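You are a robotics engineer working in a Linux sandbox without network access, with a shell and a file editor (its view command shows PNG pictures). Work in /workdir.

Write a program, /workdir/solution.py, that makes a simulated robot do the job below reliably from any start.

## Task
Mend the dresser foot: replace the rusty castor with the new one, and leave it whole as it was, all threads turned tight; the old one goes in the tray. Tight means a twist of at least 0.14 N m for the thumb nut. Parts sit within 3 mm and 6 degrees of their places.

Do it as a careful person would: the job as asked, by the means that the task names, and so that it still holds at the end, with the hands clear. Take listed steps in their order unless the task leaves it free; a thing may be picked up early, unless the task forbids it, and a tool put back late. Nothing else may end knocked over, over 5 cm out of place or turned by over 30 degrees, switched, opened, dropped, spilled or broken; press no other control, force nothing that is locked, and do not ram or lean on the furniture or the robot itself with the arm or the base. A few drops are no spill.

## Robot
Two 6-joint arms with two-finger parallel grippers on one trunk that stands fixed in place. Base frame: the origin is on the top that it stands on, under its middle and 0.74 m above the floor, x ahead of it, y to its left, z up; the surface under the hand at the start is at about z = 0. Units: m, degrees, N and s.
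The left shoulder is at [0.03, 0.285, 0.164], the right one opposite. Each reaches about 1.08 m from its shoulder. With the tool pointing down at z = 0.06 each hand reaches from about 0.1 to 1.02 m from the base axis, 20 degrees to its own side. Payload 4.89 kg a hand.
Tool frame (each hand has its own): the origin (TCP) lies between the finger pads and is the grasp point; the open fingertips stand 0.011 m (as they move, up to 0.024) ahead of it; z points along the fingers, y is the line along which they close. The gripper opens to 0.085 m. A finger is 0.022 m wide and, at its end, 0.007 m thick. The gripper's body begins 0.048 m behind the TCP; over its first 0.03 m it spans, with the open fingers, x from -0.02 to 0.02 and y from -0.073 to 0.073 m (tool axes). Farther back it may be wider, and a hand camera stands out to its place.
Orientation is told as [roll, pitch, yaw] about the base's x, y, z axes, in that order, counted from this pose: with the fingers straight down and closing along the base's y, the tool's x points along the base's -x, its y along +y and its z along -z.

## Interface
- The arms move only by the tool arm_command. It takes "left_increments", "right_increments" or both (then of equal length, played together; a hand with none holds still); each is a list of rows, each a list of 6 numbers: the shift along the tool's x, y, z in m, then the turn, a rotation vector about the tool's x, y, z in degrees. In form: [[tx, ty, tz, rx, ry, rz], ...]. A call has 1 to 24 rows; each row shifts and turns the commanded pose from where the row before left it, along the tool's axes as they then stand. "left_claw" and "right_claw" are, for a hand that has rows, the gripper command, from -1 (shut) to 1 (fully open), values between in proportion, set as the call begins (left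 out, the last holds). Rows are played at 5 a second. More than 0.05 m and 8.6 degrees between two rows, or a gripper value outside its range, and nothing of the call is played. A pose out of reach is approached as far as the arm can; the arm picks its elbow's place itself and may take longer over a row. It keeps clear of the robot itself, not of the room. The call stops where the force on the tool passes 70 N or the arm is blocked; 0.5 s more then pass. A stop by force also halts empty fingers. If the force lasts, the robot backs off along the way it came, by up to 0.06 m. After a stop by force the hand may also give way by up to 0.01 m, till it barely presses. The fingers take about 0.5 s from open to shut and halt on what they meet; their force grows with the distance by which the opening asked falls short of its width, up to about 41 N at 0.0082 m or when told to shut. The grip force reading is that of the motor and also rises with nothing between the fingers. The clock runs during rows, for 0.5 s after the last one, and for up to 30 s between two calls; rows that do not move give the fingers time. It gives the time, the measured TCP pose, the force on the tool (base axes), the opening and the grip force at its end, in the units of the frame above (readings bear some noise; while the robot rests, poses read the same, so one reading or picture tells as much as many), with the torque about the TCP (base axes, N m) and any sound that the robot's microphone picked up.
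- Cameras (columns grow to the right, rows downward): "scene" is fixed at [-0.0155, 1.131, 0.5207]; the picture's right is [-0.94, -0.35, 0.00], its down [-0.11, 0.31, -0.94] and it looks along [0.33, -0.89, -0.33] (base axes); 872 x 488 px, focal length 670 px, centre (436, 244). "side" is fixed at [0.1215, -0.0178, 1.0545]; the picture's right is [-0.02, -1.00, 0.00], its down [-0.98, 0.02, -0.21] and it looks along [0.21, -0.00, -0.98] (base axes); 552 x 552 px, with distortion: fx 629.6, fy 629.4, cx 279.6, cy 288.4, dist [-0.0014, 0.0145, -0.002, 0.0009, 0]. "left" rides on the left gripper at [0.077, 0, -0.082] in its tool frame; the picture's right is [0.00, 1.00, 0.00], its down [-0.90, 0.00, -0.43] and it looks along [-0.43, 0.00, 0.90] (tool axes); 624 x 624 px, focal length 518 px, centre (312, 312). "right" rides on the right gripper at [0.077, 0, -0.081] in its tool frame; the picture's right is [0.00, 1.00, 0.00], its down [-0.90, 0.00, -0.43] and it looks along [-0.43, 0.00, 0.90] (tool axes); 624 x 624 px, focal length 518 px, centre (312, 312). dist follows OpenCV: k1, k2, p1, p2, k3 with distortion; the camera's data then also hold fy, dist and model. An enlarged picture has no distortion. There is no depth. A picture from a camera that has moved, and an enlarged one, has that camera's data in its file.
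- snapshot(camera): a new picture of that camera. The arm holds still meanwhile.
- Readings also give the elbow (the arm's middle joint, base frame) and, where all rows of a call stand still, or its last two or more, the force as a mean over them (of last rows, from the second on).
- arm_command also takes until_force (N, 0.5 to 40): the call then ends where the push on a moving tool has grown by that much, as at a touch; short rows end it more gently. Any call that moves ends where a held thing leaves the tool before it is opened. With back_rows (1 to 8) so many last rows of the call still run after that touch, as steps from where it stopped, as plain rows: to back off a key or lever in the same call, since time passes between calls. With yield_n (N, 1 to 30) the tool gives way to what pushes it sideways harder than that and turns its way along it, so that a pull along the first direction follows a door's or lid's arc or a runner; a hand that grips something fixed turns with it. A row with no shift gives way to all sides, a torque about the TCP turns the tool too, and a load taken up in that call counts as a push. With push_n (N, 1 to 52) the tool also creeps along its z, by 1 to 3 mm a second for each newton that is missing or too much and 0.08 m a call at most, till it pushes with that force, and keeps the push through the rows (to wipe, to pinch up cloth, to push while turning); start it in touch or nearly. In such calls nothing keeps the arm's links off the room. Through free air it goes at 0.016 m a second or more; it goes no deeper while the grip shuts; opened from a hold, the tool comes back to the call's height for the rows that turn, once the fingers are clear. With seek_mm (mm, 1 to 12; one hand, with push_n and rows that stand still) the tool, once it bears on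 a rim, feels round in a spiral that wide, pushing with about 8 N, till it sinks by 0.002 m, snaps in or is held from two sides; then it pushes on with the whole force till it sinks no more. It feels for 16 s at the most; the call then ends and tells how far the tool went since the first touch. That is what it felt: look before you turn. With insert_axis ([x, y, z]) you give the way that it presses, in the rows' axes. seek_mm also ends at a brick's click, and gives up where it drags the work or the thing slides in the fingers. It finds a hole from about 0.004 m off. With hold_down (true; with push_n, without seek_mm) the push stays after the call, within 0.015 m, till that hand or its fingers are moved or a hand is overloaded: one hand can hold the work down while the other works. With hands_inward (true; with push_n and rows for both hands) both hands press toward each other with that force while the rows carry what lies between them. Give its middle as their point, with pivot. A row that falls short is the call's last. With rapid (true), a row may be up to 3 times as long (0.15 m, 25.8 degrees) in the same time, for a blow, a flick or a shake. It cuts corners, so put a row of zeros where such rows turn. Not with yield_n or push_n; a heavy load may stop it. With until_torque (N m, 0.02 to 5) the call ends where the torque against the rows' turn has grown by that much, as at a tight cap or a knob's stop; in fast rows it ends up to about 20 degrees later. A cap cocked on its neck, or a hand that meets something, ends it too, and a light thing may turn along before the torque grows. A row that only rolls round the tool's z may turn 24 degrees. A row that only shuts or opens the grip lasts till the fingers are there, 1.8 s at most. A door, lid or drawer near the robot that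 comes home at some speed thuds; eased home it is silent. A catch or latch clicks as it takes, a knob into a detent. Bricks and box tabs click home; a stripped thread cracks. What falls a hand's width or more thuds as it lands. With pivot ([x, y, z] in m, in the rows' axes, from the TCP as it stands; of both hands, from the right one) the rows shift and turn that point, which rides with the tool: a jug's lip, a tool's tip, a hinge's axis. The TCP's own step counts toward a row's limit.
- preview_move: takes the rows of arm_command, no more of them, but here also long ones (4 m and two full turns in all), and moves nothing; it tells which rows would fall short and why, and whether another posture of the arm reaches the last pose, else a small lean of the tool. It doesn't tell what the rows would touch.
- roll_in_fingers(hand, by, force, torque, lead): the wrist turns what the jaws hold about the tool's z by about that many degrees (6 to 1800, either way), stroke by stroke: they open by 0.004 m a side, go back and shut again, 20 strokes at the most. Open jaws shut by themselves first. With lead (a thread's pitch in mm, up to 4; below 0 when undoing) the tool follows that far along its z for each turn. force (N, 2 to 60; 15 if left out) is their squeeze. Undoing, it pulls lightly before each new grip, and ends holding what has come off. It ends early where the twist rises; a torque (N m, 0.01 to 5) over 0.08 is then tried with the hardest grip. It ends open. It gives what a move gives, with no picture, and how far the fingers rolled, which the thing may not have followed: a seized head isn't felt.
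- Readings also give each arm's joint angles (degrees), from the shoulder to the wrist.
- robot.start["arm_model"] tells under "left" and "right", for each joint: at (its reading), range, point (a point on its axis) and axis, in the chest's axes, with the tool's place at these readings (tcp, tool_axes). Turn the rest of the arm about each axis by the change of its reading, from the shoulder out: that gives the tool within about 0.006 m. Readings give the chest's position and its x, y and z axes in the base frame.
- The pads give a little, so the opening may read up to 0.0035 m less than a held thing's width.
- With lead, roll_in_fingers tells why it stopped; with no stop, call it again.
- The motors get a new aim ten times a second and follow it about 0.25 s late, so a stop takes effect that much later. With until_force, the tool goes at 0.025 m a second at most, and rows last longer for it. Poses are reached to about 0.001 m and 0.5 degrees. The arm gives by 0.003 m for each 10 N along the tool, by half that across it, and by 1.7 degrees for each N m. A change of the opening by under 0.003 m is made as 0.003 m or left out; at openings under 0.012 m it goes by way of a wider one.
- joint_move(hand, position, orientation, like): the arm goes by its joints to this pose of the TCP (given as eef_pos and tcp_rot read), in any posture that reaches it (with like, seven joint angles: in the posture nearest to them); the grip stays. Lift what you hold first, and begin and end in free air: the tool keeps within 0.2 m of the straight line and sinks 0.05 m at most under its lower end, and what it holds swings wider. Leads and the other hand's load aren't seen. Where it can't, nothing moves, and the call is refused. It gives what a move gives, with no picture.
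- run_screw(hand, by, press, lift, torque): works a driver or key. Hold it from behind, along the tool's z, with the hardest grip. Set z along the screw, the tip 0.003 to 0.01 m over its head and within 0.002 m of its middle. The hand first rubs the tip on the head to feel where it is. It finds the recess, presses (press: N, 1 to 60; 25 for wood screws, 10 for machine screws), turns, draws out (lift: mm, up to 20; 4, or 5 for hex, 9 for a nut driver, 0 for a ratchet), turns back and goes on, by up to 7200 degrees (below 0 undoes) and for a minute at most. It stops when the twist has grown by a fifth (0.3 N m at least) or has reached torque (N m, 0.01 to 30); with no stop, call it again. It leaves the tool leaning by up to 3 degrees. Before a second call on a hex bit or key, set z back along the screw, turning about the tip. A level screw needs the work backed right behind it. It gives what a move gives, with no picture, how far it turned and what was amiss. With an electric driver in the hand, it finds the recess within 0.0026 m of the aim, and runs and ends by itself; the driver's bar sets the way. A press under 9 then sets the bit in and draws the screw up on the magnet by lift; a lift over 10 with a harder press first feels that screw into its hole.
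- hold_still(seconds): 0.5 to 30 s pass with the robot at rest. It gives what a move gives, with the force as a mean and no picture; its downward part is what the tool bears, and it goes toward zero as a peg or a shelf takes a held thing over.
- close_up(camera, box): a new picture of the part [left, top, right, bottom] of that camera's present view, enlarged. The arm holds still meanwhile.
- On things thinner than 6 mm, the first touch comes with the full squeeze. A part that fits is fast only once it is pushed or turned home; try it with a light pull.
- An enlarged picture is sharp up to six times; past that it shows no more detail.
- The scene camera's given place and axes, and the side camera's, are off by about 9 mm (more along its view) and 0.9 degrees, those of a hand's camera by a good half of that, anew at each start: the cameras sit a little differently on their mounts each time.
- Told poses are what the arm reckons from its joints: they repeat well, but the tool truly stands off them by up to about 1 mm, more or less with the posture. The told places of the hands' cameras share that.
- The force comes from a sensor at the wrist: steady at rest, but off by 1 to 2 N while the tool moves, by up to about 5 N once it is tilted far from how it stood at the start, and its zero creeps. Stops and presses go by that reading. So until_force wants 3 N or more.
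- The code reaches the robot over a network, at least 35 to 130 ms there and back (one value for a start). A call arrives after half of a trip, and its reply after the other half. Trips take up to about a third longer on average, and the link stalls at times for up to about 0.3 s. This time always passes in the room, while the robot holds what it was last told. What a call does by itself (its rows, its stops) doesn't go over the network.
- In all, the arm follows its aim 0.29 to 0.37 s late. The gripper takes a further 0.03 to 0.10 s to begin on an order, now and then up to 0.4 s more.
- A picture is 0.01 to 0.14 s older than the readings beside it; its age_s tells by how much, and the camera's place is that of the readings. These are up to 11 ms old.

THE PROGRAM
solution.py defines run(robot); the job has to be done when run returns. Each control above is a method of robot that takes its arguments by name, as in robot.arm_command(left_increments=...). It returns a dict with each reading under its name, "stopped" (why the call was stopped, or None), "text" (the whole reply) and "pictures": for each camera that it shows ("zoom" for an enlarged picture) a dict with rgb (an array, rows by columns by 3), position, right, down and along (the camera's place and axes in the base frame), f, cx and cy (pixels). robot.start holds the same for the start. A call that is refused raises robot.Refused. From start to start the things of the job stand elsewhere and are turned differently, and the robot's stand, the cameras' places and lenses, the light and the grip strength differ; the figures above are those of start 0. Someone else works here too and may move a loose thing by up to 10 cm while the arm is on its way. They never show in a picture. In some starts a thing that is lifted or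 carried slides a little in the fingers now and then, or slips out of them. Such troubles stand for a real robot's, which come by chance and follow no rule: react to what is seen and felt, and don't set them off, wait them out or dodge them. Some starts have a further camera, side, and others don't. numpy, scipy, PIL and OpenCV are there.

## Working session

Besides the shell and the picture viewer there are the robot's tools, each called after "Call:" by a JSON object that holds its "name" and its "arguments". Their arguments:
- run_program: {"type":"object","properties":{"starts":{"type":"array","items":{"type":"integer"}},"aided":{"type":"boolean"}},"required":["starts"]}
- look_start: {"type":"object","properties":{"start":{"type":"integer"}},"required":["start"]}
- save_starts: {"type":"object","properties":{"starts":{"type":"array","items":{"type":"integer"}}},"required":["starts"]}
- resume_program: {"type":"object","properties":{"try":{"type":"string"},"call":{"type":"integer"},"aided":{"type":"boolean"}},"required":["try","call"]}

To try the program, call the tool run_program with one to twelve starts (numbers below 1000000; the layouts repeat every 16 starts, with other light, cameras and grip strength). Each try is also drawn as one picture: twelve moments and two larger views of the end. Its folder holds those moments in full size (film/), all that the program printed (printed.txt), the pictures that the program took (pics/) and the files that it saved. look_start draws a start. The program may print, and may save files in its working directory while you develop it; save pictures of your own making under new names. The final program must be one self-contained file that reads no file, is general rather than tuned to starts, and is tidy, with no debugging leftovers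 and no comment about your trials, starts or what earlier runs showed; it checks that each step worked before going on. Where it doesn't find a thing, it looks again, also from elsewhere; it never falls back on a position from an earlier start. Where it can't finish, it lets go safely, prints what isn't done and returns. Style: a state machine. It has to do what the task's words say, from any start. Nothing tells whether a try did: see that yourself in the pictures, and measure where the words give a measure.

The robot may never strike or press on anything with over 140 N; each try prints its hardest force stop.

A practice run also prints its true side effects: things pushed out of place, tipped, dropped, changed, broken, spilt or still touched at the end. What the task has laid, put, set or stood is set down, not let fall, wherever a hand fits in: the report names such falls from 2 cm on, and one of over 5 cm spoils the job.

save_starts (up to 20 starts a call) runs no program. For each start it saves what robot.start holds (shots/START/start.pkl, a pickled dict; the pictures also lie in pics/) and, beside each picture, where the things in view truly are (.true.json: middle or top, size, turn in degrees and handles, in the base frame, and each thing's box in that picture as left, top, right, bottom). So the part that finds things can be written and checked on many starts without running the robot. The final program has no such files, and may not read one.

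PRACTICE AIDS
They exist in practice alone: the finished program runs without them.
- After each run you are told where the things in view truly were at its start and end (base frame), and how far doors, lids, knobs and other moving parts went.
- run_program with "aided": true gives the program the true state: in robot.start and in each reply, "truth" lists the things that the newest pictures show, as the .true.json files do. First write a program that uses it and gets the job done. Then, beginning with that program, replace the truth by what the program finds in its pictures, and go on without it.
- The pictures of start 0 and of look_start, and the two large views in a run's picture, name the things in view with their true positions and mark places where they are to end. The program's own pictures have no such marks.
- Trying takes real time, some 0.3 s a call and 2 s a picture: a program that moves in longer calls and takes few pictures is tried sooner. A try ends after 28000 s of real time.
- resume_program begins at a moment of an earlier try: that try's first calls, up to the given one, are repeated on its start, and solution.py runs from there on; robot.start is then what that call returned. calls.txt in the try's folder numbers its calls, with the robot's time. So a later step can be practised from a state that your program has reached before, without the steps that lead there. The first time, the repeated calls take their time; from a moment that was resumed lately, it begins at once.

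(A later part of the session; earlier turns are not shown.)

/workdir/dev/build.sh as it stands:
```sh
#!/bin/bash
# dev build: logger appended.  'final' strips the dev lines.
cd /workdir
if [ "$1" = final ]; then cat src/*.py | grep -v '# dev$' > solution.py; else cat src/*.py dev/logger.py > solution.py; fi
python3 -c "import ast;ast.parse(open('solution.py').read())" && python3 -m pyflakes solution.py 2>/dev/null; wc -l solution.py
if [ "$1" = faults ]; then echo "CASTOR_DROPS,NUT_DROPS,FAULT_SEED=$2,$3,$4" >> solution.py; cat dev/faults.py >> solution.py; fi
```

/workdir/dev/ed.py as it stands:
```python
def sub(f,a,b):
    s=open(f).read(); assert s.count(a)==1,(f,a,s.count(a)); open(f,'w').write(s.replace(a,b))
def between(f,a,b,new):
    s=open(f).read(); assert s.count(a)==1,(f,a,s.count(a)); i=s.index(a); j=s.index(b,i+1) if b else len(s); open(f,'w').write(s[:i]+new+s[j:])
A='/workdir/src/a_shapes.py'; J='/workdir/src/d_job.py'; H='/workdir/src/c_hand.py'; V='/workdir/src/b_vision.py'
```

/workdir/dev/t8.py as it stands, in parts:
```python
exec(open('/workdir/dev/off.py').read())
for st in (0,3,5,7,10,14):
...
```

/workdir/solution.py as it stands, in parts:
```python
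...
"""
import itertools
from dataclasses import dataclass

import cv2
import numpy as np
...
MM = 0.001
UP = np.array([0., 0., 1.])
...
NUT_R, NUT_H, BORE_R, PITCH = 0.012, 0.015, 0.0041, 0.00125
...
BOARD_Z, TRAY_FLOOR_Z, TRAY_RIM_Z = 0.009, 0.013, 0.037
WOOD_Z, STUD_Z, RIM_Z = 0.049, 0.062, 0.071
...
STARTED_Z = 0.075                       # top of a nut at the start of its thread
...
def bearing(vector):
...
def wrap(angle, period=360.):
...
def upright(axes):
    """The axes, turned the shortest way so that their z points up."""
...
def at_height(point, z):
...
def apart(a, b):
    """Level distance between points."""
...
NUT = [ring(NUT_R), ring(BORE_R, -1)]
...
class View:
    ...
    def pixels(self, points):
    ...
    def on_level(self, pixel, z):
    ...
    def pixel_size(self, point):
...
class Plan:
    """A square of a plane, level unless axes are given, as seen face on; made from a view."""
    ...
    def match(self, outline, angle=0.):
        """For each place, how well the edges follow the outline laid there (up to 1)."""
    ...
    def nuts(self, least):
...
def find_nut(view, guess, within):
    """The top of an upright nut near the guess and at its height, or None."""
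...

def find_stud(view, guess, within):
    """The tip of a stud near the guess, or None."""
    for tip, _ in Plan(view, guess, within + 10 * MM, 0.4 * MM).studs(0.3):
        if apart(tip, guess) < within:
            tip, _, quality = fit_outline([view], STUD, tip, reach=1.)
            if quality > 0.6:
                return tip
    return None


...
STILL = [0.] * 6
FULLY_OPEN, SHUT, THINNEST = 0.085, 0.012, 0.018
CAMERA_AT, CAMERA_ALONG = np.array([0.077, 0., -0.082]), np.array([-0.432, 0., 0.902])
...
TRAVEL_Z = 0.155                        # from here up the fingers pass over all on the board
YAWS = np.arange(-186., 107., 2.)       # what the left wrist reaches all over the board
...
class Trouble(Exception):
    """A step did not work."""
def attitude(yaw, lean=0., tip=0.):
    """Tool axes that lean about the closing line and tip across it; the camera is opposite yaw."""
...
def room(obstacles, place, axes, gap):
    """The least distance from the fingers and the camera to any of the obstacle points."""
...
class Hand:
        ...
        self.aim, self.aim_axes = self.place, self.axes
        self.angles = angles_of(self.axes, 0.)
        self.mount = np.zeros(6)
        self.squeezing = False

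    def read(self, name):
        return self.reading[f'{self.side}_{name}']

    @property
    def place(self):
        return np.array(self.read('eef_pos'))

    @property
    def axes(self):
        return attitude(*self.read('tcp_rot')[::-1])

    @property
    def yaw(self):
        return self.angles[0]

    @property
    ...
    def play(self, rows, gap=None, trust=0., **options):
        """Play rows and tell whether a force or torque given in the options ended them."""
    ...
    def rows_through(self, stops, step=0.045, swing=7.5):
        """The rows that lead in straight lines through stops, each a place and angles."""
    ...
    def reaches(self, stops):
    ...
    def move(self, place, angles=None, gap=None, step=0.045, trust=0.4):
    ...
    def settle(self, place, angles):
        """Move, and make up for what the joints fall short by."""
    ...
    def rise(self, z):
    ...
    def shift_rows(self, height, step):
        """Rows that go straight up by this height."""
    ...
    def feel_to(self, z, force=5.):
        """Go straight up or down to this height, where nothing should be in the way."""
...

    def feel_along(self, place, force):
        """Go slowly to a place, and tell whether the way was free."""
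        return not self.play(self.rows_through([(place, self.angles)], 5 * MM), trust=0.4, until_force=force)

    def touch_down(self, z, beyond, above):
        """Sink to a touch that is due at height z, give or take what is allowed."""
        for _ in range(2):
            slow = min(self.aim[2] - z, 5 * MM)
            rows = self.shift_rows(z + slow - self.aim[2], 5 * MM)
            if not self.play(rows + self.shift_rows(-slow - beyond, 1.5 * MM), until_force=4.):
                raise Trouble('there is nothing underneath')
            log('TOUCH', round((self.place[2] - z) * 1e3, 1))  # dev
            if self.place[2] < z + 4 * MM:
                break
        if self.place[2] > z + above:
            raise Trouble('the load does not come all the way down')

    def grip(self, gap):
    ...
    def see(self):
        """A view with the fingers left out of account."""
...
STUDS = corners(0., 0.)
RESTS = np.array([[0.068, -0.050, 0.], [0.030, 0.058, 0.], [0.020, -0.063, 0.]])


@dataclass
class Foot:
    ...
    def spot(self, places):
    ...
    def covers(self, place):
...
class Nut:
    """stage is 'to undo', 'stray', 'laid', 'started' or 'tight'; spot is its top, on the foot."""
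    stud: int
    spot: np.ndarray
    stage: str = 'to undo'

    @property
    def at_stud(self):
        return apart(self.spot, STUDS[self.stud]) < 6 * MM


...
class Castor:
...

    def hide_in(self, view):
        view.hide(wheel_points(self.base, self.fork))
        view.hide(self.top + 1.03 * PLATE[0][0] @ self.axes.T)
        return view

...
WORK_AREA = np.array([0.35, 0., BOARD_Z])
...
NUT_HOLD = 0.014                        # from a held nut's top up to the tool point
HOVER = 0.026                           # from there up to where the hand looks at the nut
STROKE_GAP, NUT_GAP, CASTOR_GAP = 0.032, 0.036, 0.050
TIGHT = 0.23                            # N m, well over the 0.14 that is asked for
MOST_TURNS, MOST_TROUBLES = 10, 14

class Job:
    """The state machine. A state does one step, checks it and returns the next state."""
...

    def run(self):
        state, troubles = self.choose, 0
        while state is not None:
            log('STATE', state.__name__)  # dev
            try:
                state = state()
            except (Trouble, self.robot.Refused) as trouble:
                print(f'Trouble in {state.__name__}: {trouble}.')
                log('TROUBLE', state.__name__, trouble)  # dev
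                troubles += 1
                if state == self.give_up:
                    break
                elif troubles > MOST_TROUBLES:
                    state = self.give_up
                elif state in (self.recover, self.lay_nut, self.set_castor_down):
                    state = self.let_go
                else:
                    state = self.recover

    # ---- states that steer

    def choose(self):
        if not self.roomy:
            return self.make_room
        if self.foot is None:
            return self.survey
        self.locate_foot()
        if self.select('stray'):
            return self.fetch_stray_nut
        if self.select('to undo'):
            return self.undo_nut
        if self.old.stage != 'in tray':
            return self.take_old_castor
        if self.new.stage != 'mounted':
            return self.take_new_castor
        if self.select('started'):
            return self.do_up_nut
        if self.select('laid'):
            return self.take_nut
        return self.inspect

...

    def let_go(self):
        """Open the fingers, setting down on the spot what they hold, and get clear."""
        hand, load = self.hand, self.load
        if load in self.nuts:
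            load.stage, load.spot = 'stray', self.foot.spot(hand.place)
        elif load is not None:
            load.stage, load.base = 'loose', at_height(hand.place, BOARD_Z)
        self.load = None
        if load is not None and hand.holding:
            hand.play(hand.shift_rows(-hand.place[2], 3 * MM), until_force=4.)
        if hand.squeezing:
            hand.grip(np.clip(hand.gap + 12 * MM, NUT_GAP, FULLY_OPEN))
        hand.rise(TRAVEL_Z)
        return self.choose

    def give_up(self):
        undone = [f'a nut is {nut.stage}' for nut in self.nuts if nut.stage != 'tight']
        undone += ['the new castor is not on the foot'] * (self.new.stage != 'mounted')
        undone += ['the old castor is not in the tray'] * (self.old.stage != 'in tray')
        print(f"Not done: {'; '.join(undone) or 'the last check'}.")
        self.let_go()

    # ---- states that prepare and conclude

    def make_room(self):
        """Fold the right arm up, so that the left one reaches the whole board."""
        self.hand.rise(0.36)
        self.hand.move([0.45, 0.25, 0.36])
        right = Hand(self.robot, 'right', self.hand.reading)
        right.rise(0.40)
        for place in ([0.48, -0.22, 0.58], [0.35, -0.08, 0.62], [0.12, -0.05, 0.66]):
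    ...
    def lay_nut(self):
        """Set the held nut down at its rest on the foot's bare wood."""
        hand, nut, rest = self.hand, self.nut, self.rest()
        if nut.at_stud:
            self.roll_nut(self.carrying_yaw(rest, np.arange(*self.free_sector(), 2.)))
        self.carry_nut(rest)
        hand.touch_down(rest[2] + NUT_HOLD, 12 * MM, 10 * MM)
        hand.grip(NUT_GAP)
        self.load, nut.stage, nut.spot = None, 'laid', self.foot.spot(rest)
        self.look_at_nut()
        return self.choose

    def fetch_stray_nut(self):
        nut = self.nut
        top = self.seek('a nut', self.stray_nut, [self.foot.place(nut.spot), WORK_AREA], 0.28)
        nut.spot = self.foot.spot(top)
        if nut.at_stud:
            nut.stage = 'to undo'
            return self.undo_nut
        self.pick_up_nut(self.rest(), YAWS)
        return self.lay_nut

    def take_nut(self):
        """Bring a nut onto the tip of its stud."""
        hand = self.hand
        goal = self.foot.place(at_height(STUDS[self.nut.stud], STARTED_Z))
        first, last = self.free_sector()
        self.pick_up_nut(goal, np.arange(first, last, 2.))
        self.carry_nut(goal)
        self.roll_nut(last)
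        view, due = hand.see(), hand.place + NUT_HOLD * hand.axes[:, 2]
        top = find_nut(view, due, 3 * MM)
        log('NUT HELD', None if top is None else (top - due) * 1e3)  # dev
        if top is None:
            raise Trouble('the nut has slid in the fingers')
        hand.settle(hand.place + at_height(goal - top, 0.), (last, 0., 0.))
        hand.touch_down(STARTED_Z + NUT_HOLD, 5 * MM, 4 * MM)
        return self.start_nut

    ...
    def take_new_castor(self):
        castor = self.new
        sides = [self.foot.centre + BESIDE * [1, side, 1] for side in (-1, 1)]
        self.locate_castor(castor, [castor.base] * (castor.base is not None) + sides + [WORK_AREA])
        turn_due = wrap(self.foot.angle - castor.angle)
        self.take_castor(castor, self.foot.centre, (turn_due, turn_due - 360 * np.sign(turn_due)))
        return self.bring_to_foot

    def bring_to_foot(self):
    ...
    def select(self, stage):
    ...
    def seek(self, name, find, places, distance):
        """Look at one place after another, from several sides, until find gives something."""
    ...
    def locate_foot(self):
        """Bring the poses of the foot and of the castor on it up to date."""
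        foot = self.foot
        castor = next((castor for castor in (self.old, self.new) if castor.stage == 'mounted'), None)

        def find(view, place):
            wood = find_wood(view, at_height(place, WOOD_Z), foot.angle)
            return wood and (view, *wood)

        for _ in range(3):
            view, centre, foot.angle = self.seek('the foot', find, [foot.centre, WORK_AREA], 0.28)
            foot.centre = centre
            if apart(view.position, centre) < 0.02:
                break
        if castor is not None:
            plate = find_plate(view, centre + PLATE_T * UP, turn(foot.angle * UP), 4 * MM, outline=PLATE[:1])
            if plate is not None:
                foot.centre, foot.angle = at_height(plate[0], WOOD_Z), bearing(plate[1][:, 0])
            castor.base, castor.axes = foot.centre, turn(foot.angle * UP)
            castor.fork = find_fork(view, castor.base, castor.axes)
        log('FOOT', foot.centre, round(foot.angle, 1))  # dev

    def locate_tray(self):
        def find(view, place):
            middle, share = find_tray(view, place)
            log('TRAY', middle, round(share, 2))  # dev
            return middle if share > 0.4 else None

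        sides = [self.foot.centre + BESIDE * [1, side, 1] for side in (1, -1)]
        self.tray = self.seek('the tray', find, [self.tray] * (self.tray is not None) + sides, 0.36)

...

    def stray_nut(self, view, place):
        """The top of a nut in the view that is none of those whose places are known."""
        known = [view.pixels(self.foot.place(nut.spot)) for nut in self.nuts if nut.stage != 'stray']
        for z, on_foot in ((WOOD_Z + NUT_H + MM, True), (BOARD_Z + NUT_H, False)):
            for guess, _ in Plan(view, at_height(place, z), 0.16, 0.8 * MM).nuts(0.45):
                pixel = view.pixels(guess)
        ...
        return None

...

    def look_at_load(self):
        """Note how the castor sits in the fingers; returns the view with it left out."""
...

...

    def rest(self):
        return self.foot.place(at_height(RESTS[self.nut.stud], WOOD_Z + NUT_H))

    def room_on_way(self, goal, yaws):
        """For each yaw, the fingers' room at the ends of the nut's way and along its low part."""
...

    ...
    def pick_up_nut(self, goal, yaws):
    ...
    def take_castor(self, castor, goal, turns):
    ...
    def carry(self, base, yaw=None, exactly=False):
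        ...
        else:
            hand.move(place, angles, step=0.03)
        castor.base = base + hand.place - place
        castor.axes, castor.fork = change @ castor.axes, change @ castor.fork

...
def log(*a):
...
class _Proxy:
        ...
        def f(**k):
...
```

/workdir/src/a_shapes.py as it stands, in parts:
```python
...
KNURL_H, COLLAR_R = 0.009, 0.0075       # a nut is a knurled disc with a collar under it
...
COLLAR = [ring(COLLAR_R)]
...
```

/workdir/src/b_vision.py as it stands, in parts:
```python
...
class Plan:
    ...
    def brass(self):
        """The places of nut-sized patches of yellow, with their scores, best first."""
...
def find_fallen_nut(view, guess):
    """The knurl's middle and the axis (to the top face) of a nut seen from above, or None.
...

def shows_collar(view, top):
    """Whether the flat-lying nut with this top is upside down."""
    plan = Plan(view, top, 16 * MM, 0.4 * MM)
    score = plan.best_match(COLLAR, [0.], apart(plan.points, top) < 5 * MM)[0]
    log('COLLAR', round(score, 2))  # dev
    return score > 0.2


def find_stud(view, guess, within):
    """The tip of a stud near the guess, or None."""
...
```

```bash
cd /workdir && python3 - <<'E'
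import sys; sys.path.insert(0,'/workdir/dev')
from ed import *
between(V,"def shows_collar(view, top):","def find_stud(view, guess, within):",'''def shows_collar(view, top):
    """Whether the flat-lying nut with this top is upside down."""
    plan = Plan(view, top, 16 * MM, 0.4 * MM)
    bore = plan.match(NUT[1:]) * (apart(plan.points, top) < 6 * MM)
    log('COLLAR', round(float(plan.match(COLLAR).flat[bore.argmax()]), 2), round(float(bore.max()), 2))  # dev
    return bore.max() > 0.3 and plan.match(COLLAR).flat[bore.argmax()] > 0.11


''')
sub(H,"FULLY_OPEN, SHUT, THINNEST = 0.085, 0.012, 0.018","FULLY_OPEN, SHUT, THINNEST = 0.085, 0.012, 0.020")
between(H,"    def feel_along(self, place, force):","    def touch_down(",'''    def feel_along(self, place, force, angles=None):
        """Go slowly to a place, and tell whether the way was free."""
        rows = self.rows_through([(place, self.angles if angles is None else angles)], 5 * MM)
        return not self.play(rows, trust=0.4, until_force=force)

''')
sub(A,"import itertools\nfrom dataclasses import dataclass\n","import itertools\nfrom collections import Counter\nfrom dataclasses import dataclass\n")
sub(J,"""RESTS = np.array([[0.068, -0.050, 0.], [0.030, 0.058, 0.], [0.020, -0.063, 0.]])
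""","""RESTS = np.array([[0.068, -0.050, 0.], [0.030, 0.058, 0.], [0.020, -0.063, 0.]])
TURNING_SPOTS = np.array([RESTS[2], RESTS[0], [-0.048, -0.072, 0.]])
""")
sub(J,'''    stage: str = 'to undo'

''','''    stage: str = 'to undo'
    axis: np.ndarray = None             # of a stray nut, from its collar to its top face

''')
sub(J,'''    def hide_in(self, view):''','''    @property
    def astray(self):
        return self.stage == 'loose' and self.berth is not None and apart(self.base, self.berth) > 0.03

    def hide_in(self, view):''')
sub(J,"MOST_TURNS, MOST_TROUBLES = 10, 14","""TURNING_LEAN = 62.                      # the lean at which a fallen nut is set down
MOST_TURNS, MOST_STEPS, MOST_REPEATS = 10, 160, 5""")
between(J,"    def run(self):\n        state","    # ---- states that steer",'''    def run(self):
        state, troubles = self.choose, Counter()
        for _ in range(MOST_STEPS):
            log('STATE', state.__name__)  # dev
            try:
                state = state()
            except (Trouble, self.robot.Refused) as trouble:
                print(f'Trouble in {state.__name__}: {trouble}.')
                log('TROUBLE', state.__name__, trouble)  # dev
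                troubles[str(trouble)] += 1
                if troubles[str(trouble)] > MOST_REPEATS:
                    break
                state = self.let_go if state in (self.lay_nut, self.set_castor_down) else self.recover
            if state is None:
                return
        self.give_up()

''')
sub(J,"""        self.locate_foot()
        if self.select('stray'):
            return self.fetch_stray_nut
""","""        self.check_rests(self.locate_foot())
        if self.select('stray') and not (self.old.astray or self.new.astray):
            return self.find_stray_nut
""")
between(J,"    def let_go(self):","    # ---- states that prepare and conclude",'''    def let_go(self):
        """Open the fingers, setting down on the spot what they hold, and get clear."""
        hand, load = self.hand, self.load
        for nut in self.nuts:
            if nut is load:
                nut.stage, nut.spot = 'stray', self.foot.spot(hand.place)
            elif nut.stage == 'laid':
                nut.stage = 'stray'     # until it is seen at its rest again
        if isinstance(load, Castor):
            load.stage, load.base = 'loose', at_height(hand.place, BOARD_Z)
        self.load, squeezed, hand.squeezing = None, hand.squeezing, False
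        if load is not None and hand.gap > SHUT + 4 * MM:
            hand.play(hand.shift_rows(-hand.place[2], 3 * MM), until_force=4.)
        if squeezed:
            hand.grip(np.clip(hand.gap + 12 * MM, NUT_GAP, FULLY_OPEN))
        hand.rise(TRAVEL_Z)
        return self.choose

    def give_up(self):
        undone = [f'a nut is {nut.stage}' for nut in self.nuts if nut.stage != 'tight']
        undone += ['the new castor is not on the foot'] * (self.new.stage != 'mounted')
        undone += ['the old castor is not in the tray'] * (self.old.stage != 'in tray')
        print(f"Not done: {'; '.join(undone) or 'the last check'}.")
        try:
            self.let_go()
        except (Trouble, self.robot.Refused) as trouble:
            print(f'The hand is not clear: {trouble}.')

''')
sub(J,"hand, nut, rest = self.hand, self.nut, self.rest()","hand, nut, rest = self.hand, self.nut, self.rest(self.nut)")
between(J,"    def fetch_stray_nut(self):","    def take_nut(self):",'''    def find_stray_nut(self):
        """Look for a nut that has fallen or been moved, and see from above how it lies."""
        nut = self.nut

        def closely(view, place):
            middle = self.unknown_brass(view, place)
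            pose = middle is not None and find_fallen_nut(view, middle)
            return (view, *pose) if pose else None

        middle = self.seek('a nut', self.unknown_brass, [self.foot.place(nut.spot), WORK_AREA], 0.3)
        view, middle, nut.axis = self.seek('a nut', closely, [middle], 0.25)
        nut.spot = self.foot.spot(middle)
        if nut.axis[2] == 0:
            return self.right_nut
        nut.spot[2] += NUT_H - NUT_R
        if nut.at_stud:
            nut.stage, nut.spot[2] = 'to undo', STARTED_Z
            return self.undo_nut
        if shows_collar(view, self.foot.place(nut.spot)):
            nut.axis = -UP
            return self.right_nut
        self.pick_up_nut(self.rest(nut), YAWS)
        return self.lay_nut

    def right_nut(self):
        """Take a nut that lies on its side or its top, and tip it a quarter turn towards upright."""
        hand, nut = self.hand, self.nut
        middle = self.foot.place(nut.spot)
        if nut.axis[2] < 0:
            middle -= (NUT_H - KNURL_H / 2 - 1.5 * MM) * UP
            grips = itertools.product(sorted(YAWS[::5], key=abs), [-20.], [0.])
        else:
            yaws = bearing(-nut.axis) + np.array([0., 8., -8., 180.])
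            grips = itertools.product(wrap(yaws + 55) - 55, (-15., -8., 0.), (0., 12., -12.))
        place, angles = self.roomiest([middle], grips)
        spots = self.foot.place(TURNING_SPOTS + (WOOD_Z + NUT_R) * UP)
        end, end_angles = self.roomiest(spots, [(yaw, TURNING_LEAN, 0.) for yaw in (-120., -105., -135.)])
        hand.move(at_height(place, TRAVEL_Z), angles, NUT_GAP)
        hand.settle(place + 30 * MM * UP, angles)
        if not hand.feel_along(place, 4.) and hand.place[2] > place[2] + 5 * MM:
            raise Trouble('something is in the way')
        hand.grip(SHUT)
        self.load = nut
        hand.feel_to(TRAVEL_Z)
        hand.move(at_height(end, TRAVEL_Z), (end_angles[0], 0., 0.))
        hand.move(at_height(end, TRAVEL_Z), end_angles)
        hand.touch_down(end[2], 8 * MM, 8 * MM)
        hand.grip(NUT_GAP)
        self.load, nut.spot = None, self.foot.spot(end)
        hand.rise(TRAVEL_Z)
        hand.move(hand.aim, (hand.yaw, 0., 0.))
        return self.choose

''')
sub(J,"""        self.take_castor(castor, self.foot.centre, (turn_due, turn_due - 360 * np.sign(turn_due)))
        return self.bring_to_foot
""","""        self.take_castor(castor, self.foot.centre, (turn_due, turn_due - 360 * np.sign(turn_due)))
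        return self.set_castor_down if self.select('stray') else self.bring_to_foot
""")
sub(J,'''"""Bring the poses of the foot and of the castor on it up to date."""''','''"""Bring the poses of the foot and of the castor on it up to date; returns the view."""''')
sub(J,"""        log('FOOT', foot.centre, round(foot.angle, 1))  # dev
""",'''        log('FOOT', foot.centre, round(foot.angle, 1))  # dev
        return view

    def check_rests(self, view):
        """Count as laid those stray nuts that the view shows upright at their rests."""
        for nut in self.nuts:
            top = find_nut(view, self.rest(nut), 4 * MM) if nut.stage == 'stray' else None
            if top is not None and not shows_collar(view, top):
                nut.stage, nut.spot = 'laid', self.foot.spot(top)
''')
between(J,"    def stray_nut(self, view, place):","    def look_at_load(self):",'''    def unknown_brass(self, view, place):
        """The rough middle of the nut nearest to a place, of those that are not accounted for."""
        known = [view.pixels(self.foot.place(nut.spot)) for nut in self.nuts if nut.stage != 'stray']
        patches = Plan(view, at_height(place, WOOD_Z + NUT_R + MM), 0.2, 1.5 * MM).brass()
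        for middle, _ in sorted(patches, key=lambda patch: apart(patch[0], place)):
            pixel = view.pixels(middle)
            if all(np.linalg.norm(pixel - other) * view.pixel_size(middle) > NUT_R for other in known):
                return middle if self.foot.covers(middle) else view.on_level(pixel, BOARD_Z + NUT_R)
        return None

    def look_at_nut(self):
        """Hover over the nut being worked on and note where its top is."""
        nut = self.nut
        due = self.foot.place(nut.spot)
        self.hand.move(due + (NUT_HOLD + HOVER) * UP)
        view = self.hand.see()
        top = find_nut(view, due, 8 * MM)
        log('NUT', None if top is None else (top - due) * 1e3)  # dev
        if top is None or (nut.stage == 'laid' and shows_collar(view, top)):
            if nut.stage == 'laid' or nut.spot[2] > STARTED_Z - 1.5 * MM:
                nut.stage = 'stray'
            raise Trouble('a nut is not as it was')
        nut.spot = self.foot.spot(top)
        return top

''')
between(J,"    def rest(self):","    def room_on_way(",'''    def rest(self, nut):
        return self.foot.place(at_height(RESTS[nut.stud], WOOD_Z + NUT_H))

    def roomiest(self, middles, grips):
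        """The tool's place and angles for holding a knurl: the first in reach with room enough."""
        obstacles = self.obstacles(self.foot.place(self.nut.spot))
        poses = [(middle - (NUT_HOLD + KNURL_H / 2) * attitude(*angles)[:, 2], angles)
                 for angles in grips for middle in middles]
        rooms = [min(room(obstacles, place, attitude(*angles), NUT_GAP), 2 * MM) for place, angles in poses]
        for k in np.argsort(np.negative(rooms), kind='stable')[:20]:
            place, angles = poses[k]
            if self.hand.reaches([(at_height(place, TRAVEL_Z), (angles[0], 0., 0.)),
                                  (at_height(place, TRAVEL_Z), angles), (place - 8 * MM * UP, angles)]):
                log('ROOMIEST', place, np.array(angles), round(rooms[k] * 1e3, 1))  # dev
                return place, angles
        raise Trouble('a nut is out of reach')

''')
sub(J,"""        else:
            hand.move(place, angles, step=0.03)
        castor.base""","""        elif not hand.feel_along(place, 4., angles):
            raise Trouble('the castor catches on its way')
        castor.base""")
E
cat > dev/nutdrop.py <<'E'

# ---- dev experiment: undo nuts, then tip them over again and again ----
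import zlib
def run(robot):
    job=Job(_Proxy(robot)); h=job.hand
    rng=np.random.default_rng(zlib.crc32(str(robot.start['left_eef_pos']).encode())+SEED)
    left=[N_DROPS]
    def tip_over():
        if not left[0]: log('END'); h.rise(0.3); return None
        left[0]-=1
        job.nut=nut=job.nuts[rng.integers(3)]; rest=job.rest(nut)
        job.pick_up_nut(rest,YAWS); h.feel_to(TRAVEL_Z)
        stud=job.foot.place(STUDS[nut.stud])
        if rng.random()<0.3:
            h.move(at_height(rest,TRAVEL_Z),(-60.,0,0)); p=job.foot.place(np.array([rng.uniform(-.02,.06),-0.125,0.])); z=0.10
        else: p=stud+rng.uniform(0.35,1)*(rest-stud); z=rng.uniform(0.095,0.12)
        out=bearing(p-job.foot.centre)
        for _ in range(200):
            ang=(rng.uniform(-150,-60) if rng.random()<.7 else rng.uniform(40,100),rng.uniform(45,62),0.)
            q=at_height(p,z)-0.0185*at_height(attitude(*ang)[:,2],0.)
            if room(job.obstacles(p),q,attitude(*ang),NUT_GAP)>3*MM and h.reaches([(at_height(q,TRAVEL_Z),(ang[0],0,0)),(at_height(q,TRAVEL_Z),ang),(q,ang)]): break
            z+=0.0005
        h.move(at_height(q,TRAVEL_Z),(ang[0],0,0)); h.move(h.aim,ang); h.move(q,ang); log('INJECT',q,np.array(ang))
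        h.grip(NUT_GAP); h.rise(TRAVEL_Z); h.move(h.aim,(ang[0],0,0))
        h.squeezing=False; job.load=None; nut.stage,nut.spot='stray',job.foot.spot(q)
        return job.let_go
    job.take_old_castor=tip_over
    job.run()
E
dev/build.sh; echo "SEED,N_DROPS=1,5" >> solution.py; cat dev/nutdrop.py >> solution.py; python3 -m pyflakes solution.py | head
```

```text
1445 solution.py
python3.13: No module named pyflakes
```

```bash
cd /workdir && sed -i 's/middle -= (NUT_H - KNURL_H \/ 2 - 1.5 \* MM) \* UP/middle -= (NUT_H - KNURL_H) * UP/' src/d_job.py && dev/build.sh; echo "SEED,N_DROPS=1,5" >> solution.py; cat dev/nutdrop.py >> solution.py; cat > dev/undef.py <<'E'
# crude pyflakes: undefined globals, unused locals / globals
import ast,sys,builtins,symtable
src=open(sys.argv[1]).read(); top=symtable.symtable(src,'f','exec')
G={s.get_name() for s in top.get_symbols() if s.is_assigned() or s.is_imported() or s.is_namespace()}; used=set()
def walk(t):
    for s in t.get_symbols():
        n=s.get_name()
        if s.is_referenced() and (s.is_global() or t is top):
            used.add(n)
            if n not in G and not hasattr(builtins,n): print('undefined',n,t.get_name())
        if t.get_type()=='function' and s.is_local() and not s.is_referenced() and n not in ('_','self') and not n.startswith('.') and not any(n in [x.get_name() for x in c.get_symbols()] for c in t.get_children()): print('unused',n,t.get_name())
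    for c in t.get_children(): walk(c)
walk(top); print('unused globals',G-used)
tree=ast.parse(src); attrs={n.attr for n in ast.walk(tree) if isinstance(n,ast.Attribute)}
print('unused methods',[f.name for c in tree.body if isinstance(c,ast.ClassDef) for f in c.body if isinstance(f,ast.FunctionDef) and f.name not in attrs and f.name!='__init__'])
E
python3 dev/undef.py solution.py
```

```text
1445 solution.py
unused spokes wheel_points
unused marks score
unused tops misses
unused side see
undefined self top
unused view nuts_home
unused hand put_in_tray
unused ends obstacles
unused middles roomiest
unused obstacles roomiest
unused yaws room_on_way
unused tops room_on_way
unused out tip_over
unused globals {'HOLE_R'}
unused methods ['__getattr__']
```

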